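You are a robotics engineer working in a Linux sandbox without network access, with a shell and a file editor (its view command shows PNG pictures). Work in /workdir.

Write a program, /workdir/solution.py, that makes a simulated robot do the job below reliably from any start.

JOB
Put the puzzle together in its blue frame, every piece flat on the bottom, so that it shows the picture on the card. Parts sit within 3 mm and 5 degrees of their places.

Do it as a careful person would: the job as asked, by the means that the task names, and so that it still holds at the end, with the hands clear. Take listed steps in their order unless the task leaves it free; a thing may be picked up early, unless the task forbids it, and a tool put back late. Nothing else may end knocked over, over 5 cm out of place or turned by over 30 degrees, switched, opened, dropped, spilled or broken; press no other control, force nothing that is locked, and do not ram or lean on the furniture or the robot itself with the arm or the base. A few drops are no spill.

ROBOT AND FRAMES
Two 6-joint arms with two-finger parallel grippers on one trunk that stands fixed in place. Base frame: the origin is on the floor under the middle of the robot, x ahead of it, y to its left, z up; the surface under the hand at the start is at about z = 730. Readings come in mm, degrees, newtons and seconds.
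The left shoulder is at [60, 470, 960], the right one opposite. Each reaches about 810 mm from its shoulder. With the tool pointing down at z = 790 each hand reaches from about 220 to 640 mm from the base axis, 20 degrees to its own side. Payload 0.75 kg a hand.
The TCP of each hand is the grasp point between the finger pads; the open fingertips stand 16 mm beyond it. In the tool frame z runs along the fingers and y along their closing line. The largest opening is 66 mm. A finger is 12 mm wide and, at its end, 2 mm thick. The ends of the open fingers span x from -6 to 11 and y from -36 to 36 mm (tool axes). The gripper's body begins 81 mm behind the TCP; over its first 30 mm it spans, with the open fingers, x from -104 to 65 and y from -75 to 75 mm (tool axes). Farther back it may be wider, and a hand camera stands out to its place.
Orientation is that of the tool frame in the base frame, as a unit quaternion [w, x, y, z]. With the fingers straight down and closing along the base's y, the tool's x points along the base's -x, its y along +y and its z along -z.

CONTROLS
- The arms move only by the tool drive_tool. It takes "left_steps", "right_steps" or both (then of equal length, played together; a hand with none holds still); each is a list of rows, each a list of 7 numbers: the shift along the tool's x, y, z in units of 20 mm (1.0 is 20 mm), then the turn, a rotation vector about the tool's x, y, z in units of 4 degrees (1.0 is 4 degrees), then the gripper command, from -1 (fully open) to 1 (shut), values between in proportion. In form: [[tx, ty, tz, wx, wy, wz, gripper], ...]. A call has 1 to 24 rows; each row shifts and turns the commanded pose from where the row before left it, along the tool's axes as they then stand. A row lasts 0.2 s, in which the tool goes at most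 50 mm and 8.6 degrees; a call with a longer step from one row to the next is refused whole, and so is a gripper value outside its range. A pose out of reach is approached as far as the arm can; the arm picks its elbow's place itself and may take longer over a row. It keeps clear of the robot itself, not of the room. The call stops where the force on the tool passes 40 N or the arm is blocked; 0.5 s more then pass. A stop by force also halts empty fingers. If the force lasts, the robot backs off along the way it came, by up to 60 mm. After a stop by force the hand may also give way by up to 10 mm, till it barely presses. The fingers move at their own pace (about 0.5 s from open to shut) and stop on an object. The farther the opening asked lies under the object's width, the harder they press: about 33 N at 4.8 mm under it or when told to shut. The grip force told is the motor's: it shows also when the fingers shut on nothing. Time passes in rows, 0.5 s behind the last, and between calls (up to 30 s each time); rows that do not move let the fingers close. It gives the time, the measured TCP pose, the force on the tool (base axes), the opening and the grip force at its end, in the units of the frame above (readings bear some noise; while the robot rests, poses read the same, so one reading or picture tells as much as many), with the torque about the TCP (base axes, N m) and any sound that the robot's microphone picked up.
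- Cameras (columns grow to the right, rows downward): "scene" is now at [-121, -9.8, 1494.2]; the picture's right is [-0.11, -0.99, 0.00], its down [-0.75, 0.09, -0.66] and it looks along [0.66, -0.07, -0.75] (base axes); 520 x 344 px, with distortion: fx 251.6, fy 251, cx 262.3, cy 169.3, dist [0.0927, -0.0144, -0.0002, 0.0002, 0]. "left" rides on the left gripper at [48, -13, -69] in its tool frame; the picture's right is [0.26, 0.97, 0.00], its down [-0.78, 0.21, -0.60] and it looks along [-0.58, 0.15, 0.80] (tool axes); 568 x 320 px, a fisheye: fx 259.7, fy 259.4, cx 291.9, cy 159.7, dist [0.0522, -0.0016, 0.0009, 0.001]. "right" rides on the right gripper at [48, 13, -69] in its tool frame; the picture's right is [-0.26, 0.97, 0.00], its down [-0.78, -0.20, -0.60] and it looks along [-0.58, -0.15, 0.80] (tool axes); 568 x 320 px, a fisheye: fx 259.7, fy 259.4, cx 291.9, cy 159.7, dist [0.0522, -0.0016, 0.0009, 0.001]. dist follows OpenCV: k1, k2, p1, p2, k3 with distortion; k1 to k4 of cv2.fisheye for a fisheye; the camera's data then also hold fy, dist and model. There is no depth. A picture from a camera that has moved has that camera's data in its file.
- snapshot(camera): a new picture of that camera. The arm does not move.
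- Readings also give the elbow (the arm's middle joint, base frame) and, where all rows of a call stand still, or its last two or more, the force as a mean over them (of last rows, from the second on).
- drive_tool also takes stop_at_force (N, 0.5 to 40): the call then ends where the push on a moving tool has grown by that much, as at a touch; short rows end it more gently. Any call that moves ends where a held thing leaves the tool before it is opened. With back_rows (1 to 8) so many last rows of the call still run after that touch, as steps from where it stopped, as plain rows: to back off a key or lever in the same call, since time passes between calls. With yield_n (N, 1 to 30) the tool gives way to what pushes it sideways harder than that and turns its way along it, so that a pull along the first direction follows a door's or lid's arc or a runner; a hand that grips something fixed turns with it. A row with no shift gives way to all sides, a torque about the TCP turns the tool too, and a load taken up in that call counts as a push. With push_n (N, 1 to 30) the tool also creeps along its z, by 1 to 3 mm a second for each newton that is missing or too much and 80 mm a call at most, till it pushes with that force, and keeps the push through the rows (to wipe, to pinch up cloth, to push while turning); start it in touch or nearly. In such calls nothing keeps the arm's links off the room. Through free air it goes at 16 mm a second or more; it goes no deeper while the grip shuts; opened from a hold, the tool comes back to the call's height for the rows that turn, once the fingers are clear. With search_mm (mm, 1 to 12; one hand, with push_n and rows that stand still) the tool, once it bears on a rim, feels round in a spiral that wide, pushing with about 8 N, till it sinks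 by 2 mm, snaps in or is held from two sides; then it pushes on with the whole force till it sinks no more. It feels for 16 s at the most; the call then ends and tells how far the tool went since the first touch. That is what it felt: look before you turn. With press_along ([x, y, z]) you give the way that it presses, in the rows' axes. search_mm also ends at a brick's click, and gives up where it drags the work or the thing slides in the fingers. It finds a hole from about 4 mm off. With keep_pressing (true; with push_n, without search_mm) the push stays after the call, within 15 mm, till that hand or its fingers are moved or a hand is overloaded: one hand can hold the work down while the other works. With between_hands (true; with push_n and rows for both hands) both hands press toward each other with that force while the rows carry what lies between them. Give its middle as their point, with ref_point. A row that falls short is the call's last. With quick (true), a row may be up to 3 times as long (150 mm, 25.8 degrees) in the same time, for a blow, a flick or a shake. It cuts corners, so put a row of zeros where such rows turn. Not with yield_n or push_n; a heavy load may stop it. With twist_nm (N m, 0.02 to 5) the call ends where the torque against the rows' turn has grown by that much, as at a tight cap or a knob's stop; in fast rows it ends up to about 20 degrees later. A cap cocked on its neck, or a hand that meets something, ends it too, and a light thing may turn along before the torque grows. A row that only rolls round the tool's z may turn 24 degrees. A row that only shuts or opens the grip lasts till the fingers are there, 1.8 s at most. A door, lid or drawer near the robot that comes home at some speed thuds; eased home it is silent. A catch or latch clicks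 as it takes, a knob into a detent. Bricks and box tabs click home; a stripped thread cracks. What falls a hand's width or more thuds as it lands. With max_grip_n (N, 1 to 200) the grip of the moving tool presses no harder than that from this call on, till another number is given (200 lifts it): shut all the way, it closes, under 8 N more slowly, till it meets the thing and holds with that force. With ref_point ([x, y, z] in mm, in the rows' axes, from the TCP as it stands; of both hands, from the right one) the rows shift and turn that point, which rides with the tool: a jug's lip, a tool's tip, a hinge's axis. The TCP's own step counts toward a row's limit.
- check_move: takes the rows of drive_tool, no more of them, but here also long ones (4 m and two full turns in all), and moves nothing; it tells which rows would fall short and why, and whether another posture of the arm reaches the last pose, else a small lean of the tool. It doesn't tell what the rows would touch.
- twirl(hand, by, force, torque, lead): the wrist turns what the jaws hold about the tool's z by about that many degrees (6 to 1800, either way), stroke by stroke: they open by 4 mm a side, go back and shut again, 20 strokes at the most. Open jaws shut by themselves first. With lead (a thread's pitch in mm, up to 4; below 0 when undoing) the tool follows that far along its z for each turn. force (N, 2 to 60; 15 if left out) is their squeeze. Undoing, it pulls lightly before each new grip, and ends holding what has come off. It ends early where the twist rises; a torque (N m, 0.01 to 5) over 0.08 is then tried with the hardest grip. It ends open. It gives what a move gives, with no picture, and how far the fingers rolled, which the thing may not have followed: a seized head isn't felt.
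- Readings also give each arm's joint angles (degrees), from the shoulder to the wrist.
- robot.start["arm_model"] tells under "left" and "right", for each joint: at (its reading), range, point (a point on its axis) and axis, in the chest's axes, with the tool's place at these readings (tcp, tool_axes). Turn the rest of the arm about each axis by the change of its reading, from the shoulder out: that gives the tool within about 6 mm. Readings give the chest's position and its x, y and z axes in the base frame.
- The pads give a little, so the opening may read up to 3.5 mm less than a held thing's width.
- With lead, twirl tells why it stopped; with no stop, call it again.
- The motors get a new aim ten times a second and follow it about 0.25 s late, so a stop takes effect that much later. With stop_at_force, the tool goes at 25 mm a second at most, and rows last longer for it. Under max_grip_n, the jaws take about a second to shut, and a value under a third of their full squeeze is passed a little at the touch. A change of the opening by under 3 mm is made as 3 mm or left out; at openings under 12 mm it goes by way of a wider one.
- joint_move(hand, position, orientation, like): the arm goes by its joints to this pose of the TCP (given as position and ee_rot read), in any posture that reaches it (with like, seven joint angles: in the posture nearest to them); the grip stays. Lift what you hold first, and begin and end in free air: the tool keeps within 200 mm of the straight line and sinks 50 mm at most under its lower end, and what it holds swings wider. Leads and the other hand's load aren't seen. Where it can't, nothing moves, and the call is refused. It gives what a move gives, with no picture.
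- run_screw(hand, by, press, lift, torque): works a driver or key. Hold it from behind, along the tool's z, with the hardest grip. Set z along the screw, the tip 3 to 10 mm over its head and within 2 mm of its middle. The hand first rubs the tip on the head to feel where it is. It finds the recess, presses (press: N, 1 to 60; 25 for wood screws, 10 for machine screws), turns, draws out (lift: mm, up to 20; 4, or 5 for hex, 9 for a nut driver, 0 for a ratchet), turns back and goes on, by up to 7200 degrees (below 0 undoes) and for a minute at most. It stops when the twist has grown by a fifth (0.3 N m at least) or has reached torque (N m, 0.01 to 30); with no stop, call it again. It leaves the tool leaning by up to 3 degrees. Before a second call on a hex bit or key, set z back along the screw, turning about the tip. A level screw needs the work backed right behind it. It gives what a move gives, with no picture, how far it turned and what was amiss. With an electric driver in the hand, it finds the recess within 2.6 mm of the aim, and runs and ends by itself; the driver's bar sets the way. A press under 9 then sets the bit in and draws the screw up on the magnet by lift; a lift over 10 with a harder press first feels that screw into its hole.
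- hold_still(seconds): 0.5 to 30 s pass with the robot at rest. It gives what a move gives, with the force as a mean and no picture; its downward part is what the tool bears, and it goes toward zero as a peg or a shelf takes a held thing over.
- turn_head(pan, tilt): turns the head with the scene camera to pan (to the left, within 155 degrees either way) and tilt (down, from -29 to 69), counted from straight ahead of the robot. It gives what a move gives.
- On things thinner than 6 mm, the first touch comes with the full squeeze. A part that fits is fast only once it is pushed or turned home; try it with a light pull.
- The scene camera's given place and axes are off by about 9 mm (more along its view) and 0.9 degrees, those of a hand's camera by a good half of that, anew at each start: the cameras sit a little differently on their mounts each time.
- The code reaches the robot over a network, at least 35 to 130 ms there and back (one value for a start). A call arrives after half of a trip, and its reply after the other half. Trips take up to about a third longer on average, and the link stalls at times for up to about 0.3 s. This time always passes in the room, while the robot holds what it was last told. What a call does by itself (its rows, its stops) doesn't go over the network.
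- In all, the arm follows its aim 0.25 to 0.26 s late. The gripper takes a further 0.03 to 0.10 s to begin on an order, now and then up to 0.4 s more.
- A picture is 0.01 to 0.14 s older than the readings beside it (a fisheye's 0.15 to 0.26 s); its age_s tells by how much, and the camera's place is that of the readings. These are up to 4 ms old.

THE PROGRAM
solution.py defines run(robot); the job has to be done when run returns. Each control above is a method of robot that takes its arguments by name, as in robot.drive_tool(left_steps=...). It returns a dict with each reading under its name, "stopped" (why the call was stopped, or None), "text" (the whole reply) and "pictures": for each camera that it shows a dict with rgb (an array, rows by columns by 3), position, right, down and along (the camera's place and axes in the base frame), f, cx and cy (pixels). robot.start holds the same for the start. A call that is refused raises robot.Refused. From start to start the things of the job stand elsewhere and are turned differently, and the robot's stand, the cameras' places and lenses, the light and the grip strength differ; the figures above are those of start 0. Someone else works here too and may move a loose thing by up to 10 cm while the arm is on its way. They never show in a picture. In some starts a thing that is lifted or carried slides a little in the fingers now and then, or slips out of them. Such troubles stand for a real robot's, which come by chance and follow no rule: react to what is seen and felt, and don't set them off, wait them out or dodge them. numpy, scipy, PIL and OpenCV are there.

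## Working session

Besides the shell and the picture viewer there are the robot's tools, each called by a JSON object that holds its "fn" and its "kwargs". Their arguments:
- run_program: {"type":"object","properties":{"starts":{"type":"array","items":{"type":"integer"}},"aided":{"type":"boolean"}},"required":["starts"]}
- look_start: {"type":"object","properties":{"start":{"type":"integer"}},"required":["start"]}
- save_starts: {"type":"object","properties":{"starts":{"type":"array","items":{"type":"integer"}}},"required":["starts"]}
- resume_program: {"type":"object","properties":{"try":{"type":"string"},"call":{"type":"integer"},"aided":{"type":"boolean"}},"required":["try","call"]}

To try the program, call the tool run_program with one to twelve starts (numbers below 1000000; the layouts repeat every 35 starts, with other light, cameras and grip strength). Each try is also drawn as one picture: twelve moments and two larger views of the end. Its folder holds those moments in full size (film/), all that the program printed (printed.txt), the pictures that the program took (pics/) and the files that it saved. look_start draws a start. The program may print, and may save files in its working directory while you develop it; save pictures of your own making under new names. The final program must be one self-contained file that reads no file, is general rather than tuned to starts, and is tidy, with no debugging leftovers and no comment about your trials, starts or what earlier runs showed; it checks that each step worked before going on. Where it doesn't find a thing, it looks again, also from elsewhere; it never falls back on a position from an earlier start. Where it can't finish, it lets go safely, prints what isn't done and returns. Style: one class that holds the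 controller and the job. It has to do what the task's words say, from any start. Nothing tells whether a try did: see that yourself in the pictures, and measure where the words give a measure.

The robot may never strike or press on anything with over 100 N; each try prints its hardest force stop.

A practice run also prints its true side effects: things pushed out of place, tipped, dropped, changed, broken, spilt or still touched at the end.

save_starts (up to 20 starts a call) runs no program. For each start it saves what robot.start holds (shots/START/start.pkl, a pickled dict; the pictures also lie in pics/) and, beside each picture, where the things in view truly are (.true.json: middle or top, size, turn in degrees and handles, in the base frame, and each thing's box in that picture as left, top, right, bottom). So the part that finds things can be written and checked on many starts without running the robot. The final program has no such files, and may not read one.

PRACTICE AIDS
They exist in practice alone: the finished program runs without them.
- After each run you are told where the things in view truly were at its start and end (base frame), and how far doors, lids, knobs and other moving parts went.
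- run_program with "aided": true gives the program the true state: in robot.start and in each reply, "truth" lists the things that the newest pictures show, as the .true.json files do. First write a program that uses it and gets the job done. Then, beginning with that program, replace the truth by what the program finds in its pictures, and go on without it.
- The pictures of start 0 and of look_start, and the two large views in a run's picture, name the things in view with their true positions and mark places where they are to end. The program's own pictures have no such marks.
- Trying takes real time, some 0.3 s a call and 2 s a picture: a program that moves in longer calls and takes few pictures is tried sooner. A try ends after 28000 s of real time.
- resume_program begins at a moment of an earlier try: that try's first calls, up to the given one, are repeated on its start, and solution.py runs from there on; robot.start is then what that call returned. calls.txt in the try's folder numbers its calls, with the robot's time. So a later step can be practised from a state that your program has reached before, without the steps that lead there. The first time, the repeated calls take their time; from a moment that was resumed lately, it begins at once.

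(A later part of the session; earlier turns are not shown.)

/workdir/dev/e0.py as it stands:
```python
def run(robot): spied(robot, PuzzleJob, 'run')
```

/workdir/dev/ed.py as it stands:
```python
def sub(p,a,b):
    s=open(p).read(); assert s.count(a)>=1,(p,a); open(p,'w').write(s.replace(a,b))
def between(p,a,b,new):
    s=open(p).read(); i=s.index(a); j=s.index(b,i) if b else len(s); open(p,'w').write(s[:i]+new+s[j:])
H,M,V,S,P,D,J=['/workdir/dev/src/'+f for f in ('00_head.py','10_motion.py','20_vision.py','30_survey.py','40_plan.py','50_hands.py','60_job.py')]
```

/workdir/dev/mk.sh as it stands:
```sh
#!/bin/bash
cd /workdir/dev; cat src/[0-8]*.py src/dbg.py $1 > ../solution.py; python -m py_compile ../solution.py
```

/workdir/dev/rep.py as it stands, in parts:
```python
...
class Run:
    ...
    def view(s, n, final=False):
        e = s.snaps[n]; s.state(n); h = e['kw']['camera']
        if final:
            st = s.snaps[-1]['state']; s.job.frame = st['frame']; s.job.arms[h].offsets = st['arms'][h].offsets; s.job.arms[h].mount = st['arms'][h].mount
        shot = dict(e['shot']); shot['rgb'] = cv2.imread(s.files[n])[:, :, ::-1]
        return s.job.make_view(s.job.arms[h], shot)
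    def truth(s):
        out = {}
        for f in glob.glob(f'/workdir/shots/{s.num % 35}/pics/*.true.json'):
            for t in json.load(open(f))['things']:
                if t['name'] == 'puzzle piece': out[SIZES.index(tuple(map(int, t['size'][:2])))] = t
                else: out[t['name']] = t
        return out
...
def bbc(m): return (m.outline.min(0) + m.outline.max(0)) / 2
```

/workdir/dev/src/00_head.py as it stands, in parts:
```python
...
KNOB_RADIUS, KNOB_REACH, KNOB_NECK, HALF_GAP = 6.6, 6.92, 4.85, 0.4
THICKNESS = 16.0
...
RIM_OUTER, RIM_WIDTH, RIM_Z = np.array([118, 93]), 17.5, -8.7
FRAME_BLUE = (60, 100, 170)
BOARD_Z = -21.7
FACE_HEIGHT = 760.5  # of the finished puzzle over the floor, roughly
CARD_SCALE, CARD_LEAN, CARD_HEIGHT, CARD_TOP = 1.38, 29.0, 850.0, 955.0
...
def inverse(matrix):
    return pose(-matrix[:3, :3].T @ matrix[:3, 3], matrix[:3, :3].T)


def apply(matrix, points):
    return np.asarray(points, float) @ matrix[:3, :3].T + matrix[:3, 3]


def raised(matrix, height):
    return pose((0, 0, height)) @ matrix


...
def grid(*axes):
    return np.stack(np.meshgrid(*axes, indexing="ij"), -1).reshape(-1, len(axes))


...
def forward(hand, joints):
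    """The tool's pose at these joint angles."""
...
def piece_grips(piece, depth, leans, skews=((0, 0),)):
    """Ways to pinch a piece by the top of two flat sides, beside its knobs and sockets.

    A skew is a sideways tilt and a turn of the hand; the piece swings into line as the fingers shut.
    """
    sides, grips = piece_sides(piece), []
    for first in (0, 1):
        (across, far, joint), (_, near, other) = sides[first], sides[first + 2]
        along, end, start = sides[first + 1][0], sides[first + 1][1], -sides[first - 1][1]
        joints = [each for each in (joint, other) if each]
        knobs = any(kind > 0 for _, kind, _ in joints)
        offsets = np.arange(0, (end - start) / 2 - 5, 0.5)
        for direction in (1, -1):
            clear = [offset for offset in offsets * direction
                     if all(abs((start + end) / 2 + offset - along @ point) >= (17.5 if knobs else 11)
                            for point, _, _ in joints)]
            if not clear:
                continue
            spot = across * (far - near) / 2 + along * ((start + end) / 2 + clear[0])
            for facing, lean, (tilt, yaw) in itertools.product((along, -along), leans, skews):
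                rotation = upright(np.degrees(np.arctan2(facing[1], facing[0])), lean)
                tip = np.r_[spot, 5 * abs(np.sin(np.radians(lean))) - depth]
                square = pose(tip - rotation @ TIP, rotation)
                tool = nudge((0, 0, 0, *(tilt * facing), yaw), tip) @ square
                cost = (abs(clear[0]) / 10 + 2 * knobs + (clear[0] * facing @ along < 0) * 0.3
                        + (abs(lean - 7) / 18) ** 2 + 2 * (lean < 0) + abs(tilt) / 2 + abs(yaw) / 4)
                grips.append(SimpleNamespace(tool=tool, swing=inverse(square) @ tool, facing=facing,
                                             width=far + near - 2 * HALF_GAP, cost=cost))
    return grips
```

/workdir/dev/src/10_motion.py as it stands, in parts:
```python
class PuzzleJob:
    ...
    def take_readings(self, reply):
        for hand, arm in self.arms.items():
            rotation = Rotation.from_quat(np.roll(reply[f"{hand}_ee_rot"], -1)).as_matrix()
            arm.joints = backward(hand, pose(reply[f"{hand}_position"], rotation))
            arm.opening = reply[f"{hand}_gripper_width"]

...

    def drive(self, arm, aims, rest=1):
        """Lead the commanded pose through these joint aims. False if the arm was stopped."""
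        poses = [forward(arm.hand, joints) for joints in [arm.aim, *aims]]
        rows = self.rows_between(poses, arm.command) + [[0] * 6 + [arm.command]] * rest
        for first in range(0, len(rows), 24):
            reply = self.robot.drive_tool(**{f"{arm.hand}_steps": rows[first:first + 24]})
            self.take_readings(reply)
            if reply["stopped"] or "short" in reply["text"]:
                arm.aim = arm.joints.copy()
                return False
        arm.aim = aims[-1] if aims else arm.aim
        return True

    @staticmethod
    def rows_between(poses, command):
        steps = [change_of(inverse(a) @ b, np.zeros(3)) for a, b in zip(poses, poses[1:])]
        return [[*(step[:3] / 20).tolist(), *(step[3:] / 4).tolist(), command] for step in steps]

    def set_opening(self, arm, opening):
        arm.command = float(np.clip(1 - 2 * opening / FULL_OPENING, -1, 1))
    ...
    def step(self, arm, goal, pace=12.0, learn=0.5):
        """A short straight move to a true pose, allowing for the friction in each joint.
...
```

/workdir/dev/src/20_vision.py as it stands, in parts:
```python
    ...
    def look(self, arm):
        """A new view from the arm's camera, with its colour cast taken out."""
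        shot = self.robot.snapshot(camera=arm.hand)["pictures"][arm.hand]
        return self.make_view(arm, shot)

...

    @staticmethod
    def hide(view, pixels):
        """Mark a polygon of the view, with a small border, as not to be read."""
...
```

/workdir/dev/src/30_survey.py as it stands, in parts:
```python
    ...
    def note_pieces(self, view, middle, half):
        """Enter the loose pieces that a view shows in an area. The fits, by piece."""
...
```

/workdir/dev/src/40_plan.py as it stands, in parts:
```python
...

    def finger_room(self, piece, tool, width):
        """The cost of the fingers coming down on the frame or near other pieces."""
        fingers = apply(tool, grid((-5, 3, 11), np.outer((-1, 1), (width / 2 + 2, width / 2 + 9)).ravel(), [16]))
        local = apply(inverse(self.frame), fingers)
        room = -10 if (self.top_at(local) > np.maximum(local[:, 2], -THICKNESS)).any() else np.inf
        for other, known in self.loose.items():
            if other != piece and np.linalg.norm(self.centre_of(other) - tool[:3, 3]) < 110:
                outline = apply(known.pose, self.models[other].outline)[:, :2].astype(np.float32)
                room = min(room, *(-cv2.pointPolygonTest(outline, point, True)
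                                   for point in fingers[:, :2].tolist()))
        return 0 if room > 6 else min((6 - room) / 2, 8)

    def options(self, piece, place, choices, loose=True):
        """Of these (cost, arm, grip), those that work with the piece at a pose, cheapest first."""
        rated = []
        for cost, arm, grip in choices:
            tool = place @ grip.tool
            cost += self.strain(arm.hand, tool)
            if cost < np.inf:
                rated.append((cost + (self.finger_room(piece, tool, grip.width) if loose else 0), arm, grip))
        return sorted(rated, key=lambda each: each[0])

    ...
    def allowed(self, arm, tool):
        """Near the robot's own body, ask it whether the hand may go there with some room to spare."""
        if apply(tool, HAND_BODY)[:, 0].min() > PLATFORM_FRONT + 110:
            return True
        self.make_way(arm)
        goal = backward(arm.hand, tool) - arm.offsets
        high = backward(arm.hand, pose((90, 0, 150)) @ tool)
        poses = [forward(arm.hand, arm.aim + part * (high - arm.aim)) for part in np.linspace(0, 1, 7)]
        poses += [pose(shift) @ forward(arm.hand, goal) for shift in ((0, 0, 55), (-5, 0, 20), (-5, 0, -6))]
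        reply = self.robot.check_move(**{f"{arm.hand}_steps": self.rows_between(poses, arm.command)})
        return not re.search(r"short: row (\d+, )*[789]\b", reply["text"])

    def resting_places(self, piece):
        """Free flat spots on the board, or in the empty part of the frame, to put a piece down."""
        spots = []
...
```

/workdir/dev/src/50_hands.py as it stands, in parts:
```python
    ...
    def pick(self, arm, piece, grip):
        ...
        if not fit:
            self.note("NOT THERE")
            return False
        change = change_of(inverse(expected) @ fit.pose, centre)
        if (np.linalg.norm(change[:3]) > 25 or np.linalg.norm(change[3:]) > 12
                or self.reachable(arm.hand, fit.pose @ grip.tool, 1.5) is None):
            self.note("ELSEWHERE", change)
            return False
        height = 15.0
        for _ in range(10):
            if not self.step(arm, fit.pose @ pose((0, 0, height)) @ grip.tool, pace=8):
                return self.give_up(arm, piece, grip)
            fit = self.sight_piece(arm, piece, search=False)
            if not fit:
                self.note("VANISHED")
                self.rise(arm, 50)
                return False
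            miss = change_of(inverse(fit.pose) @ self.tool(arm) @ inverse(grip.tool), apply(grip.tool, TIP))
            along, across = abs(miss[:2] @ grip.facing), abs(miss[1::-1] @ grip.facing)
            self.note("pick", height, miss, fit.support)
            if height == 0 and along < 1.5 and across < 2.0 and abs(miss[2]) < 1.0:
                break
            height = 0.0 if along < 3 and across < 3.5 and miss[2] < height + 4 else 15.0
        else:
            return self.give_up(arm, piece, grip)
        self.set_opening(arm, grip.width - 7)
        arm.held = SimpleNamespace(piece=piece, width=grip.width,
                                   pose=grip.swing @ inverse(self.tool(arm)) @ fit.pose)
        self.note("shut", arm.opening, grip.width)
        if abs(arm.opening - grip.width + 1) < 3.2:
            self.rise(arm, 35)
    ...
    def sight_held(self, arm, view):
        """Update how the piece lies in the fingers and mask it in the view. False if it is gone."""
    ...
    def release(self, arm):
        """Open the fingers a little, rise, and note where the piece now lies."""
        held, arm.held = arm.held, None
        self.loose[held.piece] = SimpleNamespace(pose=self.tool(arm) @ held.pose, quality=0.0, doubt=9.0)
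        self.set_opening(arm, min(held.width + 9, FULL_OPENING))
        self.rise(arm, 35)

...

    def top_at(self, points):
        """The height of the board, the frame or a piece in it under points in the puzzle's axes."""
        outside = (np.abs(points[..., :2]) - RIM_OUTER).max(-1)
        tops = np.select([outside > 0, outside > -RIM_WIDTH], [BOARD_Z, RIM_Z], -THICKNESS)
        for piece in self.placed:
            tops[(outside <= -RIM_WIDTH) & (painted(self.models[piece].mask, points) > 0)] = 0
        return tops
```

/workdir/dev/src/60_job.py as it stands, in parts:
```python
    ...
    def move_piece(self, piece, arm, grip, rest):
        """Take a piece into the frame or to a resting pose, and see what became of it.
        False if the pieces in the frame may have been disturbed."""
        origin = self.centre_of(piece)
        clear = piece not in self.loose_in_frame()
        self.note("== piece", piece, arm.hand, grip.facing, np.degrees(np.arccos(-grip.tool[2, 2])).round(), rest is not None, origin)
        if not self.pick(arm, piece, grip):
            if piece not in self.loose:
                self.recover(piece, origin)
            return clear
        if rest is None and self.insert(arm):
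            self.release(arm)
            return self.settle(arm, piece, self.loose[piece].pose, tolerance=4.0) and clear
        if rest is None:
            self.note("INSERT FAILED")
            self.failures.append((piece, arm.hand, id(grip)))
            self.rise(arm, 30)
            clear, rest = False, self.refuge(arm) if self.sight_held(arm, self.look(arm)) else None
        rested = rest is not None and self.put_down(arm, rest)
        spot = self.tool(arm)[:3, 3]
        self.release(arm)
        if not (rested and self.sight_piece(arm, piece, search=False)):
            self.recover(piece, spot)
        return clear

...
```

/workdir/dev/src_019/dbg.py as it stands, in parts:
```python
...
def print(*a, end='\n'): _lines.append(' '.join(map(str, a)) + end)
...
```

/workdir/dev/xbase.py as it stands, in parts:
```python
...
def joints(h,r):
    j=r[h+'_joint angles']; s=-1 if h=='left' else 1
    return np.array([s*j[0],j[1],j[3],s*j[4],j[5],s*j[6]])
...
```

```bash
cd /workdir/dev; cp -r src src_021; cat > /tmp/e.py <<'E'
from ed import *
sub(H,"BOARD_Z = -21.7\n","BOARD_OUTER, BOARD_Z, TABLE_Z = np.array([370, 170]), -21.7, -30.5\n")
sub(H,'''    A skew is a sideways tilt and a turn of the hand; the piece swings into line as the fingers shut.
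''','''    A skew is a sideways tilt and a turn of the hand; the piece swings into line as the fingers shut.
    A grip's slack is how much higher the fingers may stay if something is in their way.
''')
sub(H,'''                                             width=far + near - 2 * HALF_GAP, cost=cost))''','''                                             width=far + near - 2 * HALF_GAP, cost=cost,
                                             slack=1.0 if tilt else depth - 4.5))''')
between(M,"    def drive(self","    @staticmethod\n    def rows_between",'''    def drive(self, arm, aims, rest=1):
        """Lead the commanded pose through these joint aims. False if the arm didn't get there."""
        aims = [arm.aim, *aims]
        aims += aims[-1:] * rest
        for first in range(0, len(aims) - 1, 24):
            part = aims[first:first + 25]
            rows = self.rows_between([forward(arm.hand, joints) for joints in part], arm.command)
            try:
                reply = self.robot.drive_tool(**{f"{arm.hand}_steps": rows})
            except self.robot.Refused:
                return False
            self.take_readings(reply)
            if reply["stopped"] or "short" in reply["text"]:
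                arm.aim = arm.joints.copy()
                return False
            arm.aim = part[-1]
        return True

''')
sub(M,'''        return [[*(step[:3] / 20).tolist(), *(step[3:] / 4).tolist(), command] for step in steps]''',
'''        return [[*np.round(step / (20, 20, 20, 4, 4, 4), 7).tolist(), command] for step in steps]''')
sub(P,'''    def finger_room(self, piece, tool, width):
        """The cost of the fingers coming down on the frame or near other pieces."""
        fingers = apply(tool, grid((-5, 3, 11), np.outer((-1, 1), (width / 2 + 2, width / 2 + 9)).ravel(), [16]))
        local = apply(inverse(self.frame), fingers)
        room = -10 if (self.top_at(local) > np.maximum(local[:, 2], -THICKNESS)).any() else np.inf
''','''    def finger_room(self, piece, tool, grip):
        """The cost of the fingers coming down on the board or the frame, or near other pieces."""
        spans = np.outer((-1, 1), (grip.width / 2 + 2, grip.width / 2 + 9)).ravel()
        fingers = apply(tool, grid((-5, 3, 11), spans, [16]))
        local = apply(inverse(self.frame), fingers)
        room = -10 if (self.top_at(local) - local[:, 2]).max() > grip.slack else np.inf
''')
sub(P,"self.finger_room(piece, tool, grip.width)","self.finger_room(piece, tool, grip)")
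sub(P,'''        reply = self.robot.check_move(**{f"{arm.hand}_steps": self.rows_between(poses, arm.command)})
''','''        try:
            reply = self.robot.check_move(**{f"{arm.hand}_steps": self.rows_between(poses, arm.command)})
        except self.robot.Refused:
            return False
''')
sub(D,'''        """The height of the board, the frame or a piece in it under points in the puzzle's axes."""
        outside = (np.abs(points[..., :2]) - RIM_OUTER).max(-1)
        tops = np.select([outside > 0, outside > -RIM_WIDTH], [BOARD_Z, RIM_Z], -THICKNESS)
''','''        """The height of the table, board, frame or placed piece under points in the puzzle's axes."""
        outside = (np.abs(points[..., :2]) - RIM_OUTER).max(-1)
        off_board = (np.abs(points[..., :2]) - BOARD_OUTER).max(-1) > 3
        tops = np.select([off_board, outside > 0, outside > -RIM_WIDTH], [TABLE_Z, BOARD_Z, RIM_Z], -THICKNESS)
''')
sub(D,'''        height = 15.0
        for _ in range(10):''','''        height = 15.0
        for attempt in range(10):''')
sub(D,"and abs(miss[2]) < 1.0:","and -1 < miss[2] < (grip.slack if attempt > 2 else 1):")
sub(D,"and miss[2] < height + 4 else","and miss[2] < height + 4.5 else")
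sub(D,'''    def top_at(''','''    def put_down_here(self, arm):
        """Lower the held piece, if it is still there, onto whatever lies under it."""
        if self.sight_held(arm, self.look(arm)):
            tool = self.tool(arm)
            face = apply(inverse(self.frame) @ tool @ arm.held.pose, self.models[arm.held.piece].outline)
            self.step(arm, raised(tool, (self.top_at(face) + THICKNESS - face[:, 2]).max()), learn=0)

    def top_at(''')
sub(J,'''        spot = self.tool(arm)[:3, 3]
        self.release(arm)
''','''        if not rested:
            self.put_down_here(arm)
        spot = self.tool(arm)[:3, 3]
        self.release(arm)
''')
E
python < /tmp/e.py; timeout 560 python p1.py | cut -c1-200
```

```text
0 [ 430 -225] 8r10 9r10 10l10> 10r10 11r10 4r10 5r10 6r10 7r18 0l10> 0r10 1r25> 1r10 2l31> 2r10 3r10 2s
1 [ 330 -125] 8r0 9r31 10l31> 10r10 11r10 4l10 5r10 6r10 7r18 0l18 1l10> 1r10 2l25> 2r10 3r18 1s
2 [ 380 -175] 8r10 9r0 10l10> 10r10 11r10 4r10 5r10 6r10 7r10 0l10> 0r10 1l31> 1r10 2l10> 2r10 3l18> 3r10 3s
3 [ 430 -225] 8r10 9r0 10r25 11r10 4r10 5r10 6r10 7r10 0r18 1l10> 1r10 2l31> 2r10 3r10 1s
4 [ 330 -275] 8r10 9r18> 9r10 10r25 11r18> 11r10 4r10 5r10 6r10 7r0 0r10 1r0 2l10> 2r0 3r10 3s
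5 [ 480 -125] 8r18 9r10 4l10> 10l10> 10r31 11r0 4r18 5r0 6r10 7r18 0l18 1l0> 1r18 2l10> 2r18 3l15k> 3r18 2s
6 [ 380 -175] 8r10 9r10 4r0 10l0> 10r10 11r10 5r10 6r10 7r10 0l10> 0r10 1l10> 1r10 2l10> 2r10 3r18> 3r10 3s
7 [ 430 -175] 8r15> 8r10 9r10 10l18> 10r18 11r10 4r0 5r10 6r10 7r10 0l25 1l18k> 1r10 2l10> 2r10 3l10> 3r10 3s
8 [ 380 -175] 8r10 9r10 10l25> 10r10 11r10 4r0 5r10 6r10 7r10 0l10> 0r10 1l31> 1r10 2l10> 2r10 3l10> 3r10 3s
9 [ 430 -225] 8r10 9r10 10l31> 10r10 11r10 4r10 5r10 6r10 7r10 0r10 1r18 2l10> 2r10 3l0> 3r10 2s
10 [ 380 -275] 8r10 9r10 10l31> 10r10 11r10 4r10 5r10 6r10 7r10 0r0 1r0 2l10> 2r10 3l10> 3r0 2s
11 [ 380 -175] 8r10 9r10 10l0> 10r25 11r10 4r0 5r10 6r10 7r10 0l10> 0r10 1r25> 1r10 2l10> 2r10 3r10 2s
12 [430 -75] 8r18 9r10 10l18> 10r25 11r0 4l31> 4l18 5r18 6r10 7r0 0l0 1l18k 2l25 3l10> 3r18 2s
13 [380 -75] 8r18 9r10 10l31> 10r10 11r10 4r31 5r10 6r10 7r0 0l10 1l0 2l18 3l10> 3r18 2s
14 no frame
15 [ 430 -225] 8r10 9r0 10l10> 10r18 11r10 4r10 5r0 6r10 7r10 0l10> 0r10 1l36> 1r10 2l10> 2r10 3r10 2s
16 [ 430 -125] 8r18> 8r18 9r10 4l25 10l0k> 10r18 11r10 5r10 6r10 7r10 0l10> 0r18 1l36> 1r10 2l10> 2r18 3l10> 3r10 4s
17 [330 -75] 8r10 9r10 10l18> 10r10 11r18 4l10 5r10 6r10 7r10 0l10 1l0 2l18 3l10> 3r18 1s
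18 [ 380 -125] 8r10 9r18 10l10> 10r18 11r10 4l10> 4r10 5r10 6r10 7r0 0l0 1l10> 1r18 2l10> 2r10 3l18> 3r18 3s
19 [380 -75] 8r18 9r0 10l25> 10r10 11r18 4l10 5r10 6r10 7r18k> 7r10 0l0 1l18> 1l18 2l18 3l10> 3r18 2s
20 [ 380 -125] 8r10 9r10 4l10 10l10> 10r10 11r10 5r10 6r10 7r10 0l0 1l18> 1r18 2l18> 2r10 3l10> 3r18 2s
21 [ 430 -175] 8r10 9r0 10l33> 10r31> 10r10 11r0 4r0 5r10 6r10 7r10 0l10> 0r10 1l10> 1r10 2l18> 2r10 3l10> 3r10 3s
22 [ 330 -225] 8r10 9r18 10l10> 10r10 11r10 4r10 5r10 6r10 7r10 0l25 1l18> 1r0 2l10> 2r0 3r18 2s
23 [ 380 -125] 8r10 9r0 10l10> 10r18 11r10 4l18 5r10 6r0 7r18k> 7r10 0l10 1l10> 1r18 2l18> 2r10 3l10> 3r18 3s
24 [ 380 -225] 8r10 9r10 10l10> 10r10 11r10 4r10 5r10 6r10 7r10 0r0 1r25> 1r10 2l10> 2r10 3r0 2s
25 [ 380 -225] 8r10 9r10 10l25> 10r18 11r10 4r10 5r10 6r10 7r10 0r0 1l10> 1r10 2r0 3l18> 3r0 2s
26 [ 380 -275] 8r10 9r0 10l10> 10r10 11r10 4r10 5r10 6r10 7r10 0r0 1r15> 1r10 2l10> 2r10 3r10 2s
27 [480 -75] 8r31 9r31 4l18 10l10> 10r25 11r10 5r10 6r18 7r25> 7r10 0l10 1l31 2l10> 2r25 3l10> 3r25 2s
28 [ 380 -175] 8r0 9r10 4r0 10l0> 10r10 11r18 5r0 6r10 7r10 0l10> 0r10 1l18k> 1r10 2l10> 2r10 3l10> 3r10 3s
29 [430 -75] 8r18 9r10 10l36> 10r10 11r0 4l18 5r10 6r0 7r25k> 7r10 0l10 1l18 2l18 3l25k> 3r18 2s
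30 [ 330 -125] 8r0 9r25 10l10> 10r25 11r31> 11r10 4l18> 4l10 5r10 6r18 7r10 0l31> 0l0 1l0> 1r18 2l31 3r0 3s
31 [ 430 -175] 8r10 9r10 10l18> 10r31 11r10 4r0 5r10 6r10 7r10 0r18 1r25> 1r10 2l10> 2r10 3r10 1s
32 [ 430 -125] 8r18 9r0 10l10> 10r25 11r10 4l25 5r0 6r10 7r10 0l10 1l18> 1r10 2l10> 2r18 3l18> 3r10 2s
33 no frame
34 [ 430 -225] 8r10 9r10 10r25> 10r10 11r10 4r10 5r10 6r10 7r10 0l10> 0r10 1r25 2l10> 2r10 3l36> 3r10 2s
128
```

```bash
cd /workdir/dev; awk '$1>=765 && $1<=900 && $1!="snap"' /workdir/runs/021_start12/notes.txt | grep -v " frame \| held " | cut -c1-130 | head -60
```

```text
772.7   at [ 2.31  3.02 24.83  0.64 -0.57 -1.31] goal [ 0.13 -0.66 25.   -0.88]
774.2   at [ 0.12  1.4  21.37  0.15 -0.09 -1.05] goal [ 0.14 -0.74 18.5  -0.85]
775.5   at [-1.47 -0.14 20.86  0.09  0.08 -0.62] goal [ 0.11 -0.63 18.5  -0.83]
776.8   at [ 1.5  -0.01 17.42  0.06 -0.01 -0.91] goal [ 0.14 -0.61 18.5  -0.79]
778.5   at [ 0.24  0.18 15.43  0.12  0.09 -0.68] goal [ 0.13 -0.68 15.   -0.82]
781.9 SWEEP 1.2 [-0.68  0.15] 2.4 0.2
783.5   at [-0.64  1.24  7.22  0.26  0.33  0.17] goal [0.   0.   5.07 0.  ]
783.5 LOWER 1.31 6.96 7.47 5.37
784.8   at [-0.34  0.97  6.6   0.14  0.27  0.17] goal [0.   0.   5.24 0.  ]
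784.8 LOWER 1.04 6.42 6.77 5.54
786.0   at [ 1.15 -1.09  5.6  -0.25 -0.46  0.1 ] goal [0.   0.   5.31 0.  ]
786.0 LOWER 1.22 5.29 5.9 5.61
789.1 SEAT 6 [ 1.6   0.1   3.78 -1.2   7.26  0.25] 0.96 7.3
789.1 PRESS 6
801.8 SHOVE [-0.07  1.69] [-1.33  1.35] 763.95
803.2 SHOVE [-0.07  1.69] [-1.3   1.24] 764.06
804.7 SHOVE [-0.07  1.69] [-1.37  1.2 ] 764.07
806.1 SHOVE [-0.07  1.69] [-0.77  1.68] 764.37
811.1 SEAT 6 [-0.04  1.63  1.97 -0.12  4.16  1.76] 0.93 3.71
811.1 PRESS 6
824.1 SHOVE [-1.36 -0.  ] [-2.    0.93] 763.26
825.5 SHOVE [-1.36 -0.  ] [-1.61  1.24] 763.38
826.9 SHOVE [-1.36 -0.  ] [-1.51  1.37] 763.38
828.4 SHOVE [-1.36 -0.  ] [-1.41  1.27] 763.38
832.7 SEAT 6 [-0.11  1.49  1.51 -0.28  3.1   1.61] 0.88 2.89
832.7 PRESS 6
845.4 SHOVE [-1.26 -0.08] [-0.87  0.18] 762.97
847.0 SHOVE [-1.26 -0.08] [-0.21  0.85] 763.08
848.4 SHOVE [-1.26 -0.08] [-0.01  0.83] 762.88
849.8 SHOVE [-1.26 -0.08] [-0.44  0.63] 762.77
854.2 SEAT 6 [-0.2   1.81  0.9   0.35  2.26  1.91] 0.85 2.01
855.9 SEAT 6 [ 0.15  2.01  1.05 -0.62  2.77  1.95] 0.92 2.46
855.9 PRESS 6
869.5 SHOVE [-1.77  0.21] [0.54 1.29] 762.27
870.9 SHOVE [-1.77  0.21] [-0.08  0.26] 762.17
874.0 SEAT 6 [-0.44  1.08  0.63 -0.35 -0.55  1.75] 0.98 1.02
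874.0 == piece 7 right [-1. -0.] 10.0 False [ 559.38 -282.14  756.74]
879.5 pick 15.0 [-2.79  2.77 16.06  0.52 -0.14  0.18] 0.99
881.2 pick 0.0 [-1.03  3.04  1.69  0.68 -0.16  0.24] 0.97
882.4 pick 0.0 [-1.86  0.52 -1.12 -0.44  0.19  0.13] 0.99
883.8 pick 0.0 [-0.43 -0.05 -2.34 -0.29  0.24 -0.34] 0.98
885.0 pick 0.0 [-0.6  -0.79 -0.11 -0.16  0.09 -0.02] 0.98
886.9 shut 51.0 52.2
892.7   at [-0.48  4.21 31.78  0.7   0.57  0.08] goal [-0.17  1.11 25.    0.09]
894.4   at [-0.76  4.42 22.44  0.72  0.51 -0.05] goal [-0.2   1.13 18.5   0.09]
895.6   at [ 0.83  0.6  18.75 -0.01 -0.05  0.17] goal [-0.26  1.15 18.5   0.1 ]
897.4   at [ 0.02  0.82 16.01 -0.34 -0.36  0.15] goal [-0.22  1.08 15.    0.14]
```

```bash
cd /workdir/dev; cat > /tmp/a.py <<'E'
from rep import *
for s in (12,29,30,21):
    r=Run(f'021_start{s}'); t=r.truth(); j=r.job; loose={}
    for n in range(0,24):
        v=r.view(n,final=True); j.card=r.snaps[-1]['state']['card']; j.loose=loose; j.placed={}
        if any(a.held for a in j.arms.values()): break
        j.note_pieces(v,j.frame[:2,3],(300,500))
        if len(loose)==12 and min(k.quality for k in loose.values())>1: break
    print(s,n,{i:(round(k.quality,2),int(np.linalg.norm(apply(k.pose,bbc(j.models[i]))[:2]-t[i]['centre'][:2])) if i in t else None) for i,k in sorted(loose.items())})
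E
python < /tmp/a.py; ./mk.sh e0.py
```

```text
12 23 {0: (np.float64(1.23), 1), 1: (np.float64(1.22), 1), 2: (np.float64(1.21), 0), 3: (np.float64(1.21), 3), 4: (np.float64(1.26), 2), 5: (np.float64(0.99), 2), 6: (np.float64(1.13), 2), 7: (np.float64(1.17), 1), 8: (np.float64(1.08), 1), 9: (np.float64(1.27), 2), 10: (np.float64(1.08), 3), 11: (np.float64(1.22), 1)}
29 23 {0: (np.float64(1.25), 2), 1: (np.float64(1.21), 4), 2: (np.float64(1.2), 4), 3: (np.float64(1.17), 4), 4: (np.float64(1.25), 3), 5: (np.float64(1.0), 3), 6: (np.float64(1.17), 2), 7: (np.float64(1.21), 2), 8: (np.float64(1.1), 3), 9: (np.float64(1.23), 3), 10: (np.float64(0.96), 6), 11: (np.float64(1.24), 2)}
30 23 {0: (np.float64(1.19), 2), 1: (np.float64(1.17), 1), 2: (np.float64(1.2), 2), 3: (np.float64(1.19), 3), 4: (np.float64(1.22), 1), 5: (np.float64(0.94), 4), 6: (np.float64(1.15), 3), 7: (np.float64(1.16), 3), 8: (np.float64(1.1), 1), 9: (np.float64(1.22), 2), 10: (np.float64(1.08), 2), 11: (np.float64(1.21), 1)}
21 13 {0: (np.float64(1.23), 3), 1: (np.float64(1.14), 5), 2: (np.float64(1.12), 5), 3: (np.float64(1.21), 4), 4: (np.float64(1.25), 3), 5: (np.float64(1.01), 9), 6: (np.float64(1.24), 8), 7: (np.float64(1.15), 10), 8: (np.float64(1.07), 9), 9: (np.float64(1.22), 6), 10: (np.float64(1.02), 2), 11: (np.float64(1.24), 3)}
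```

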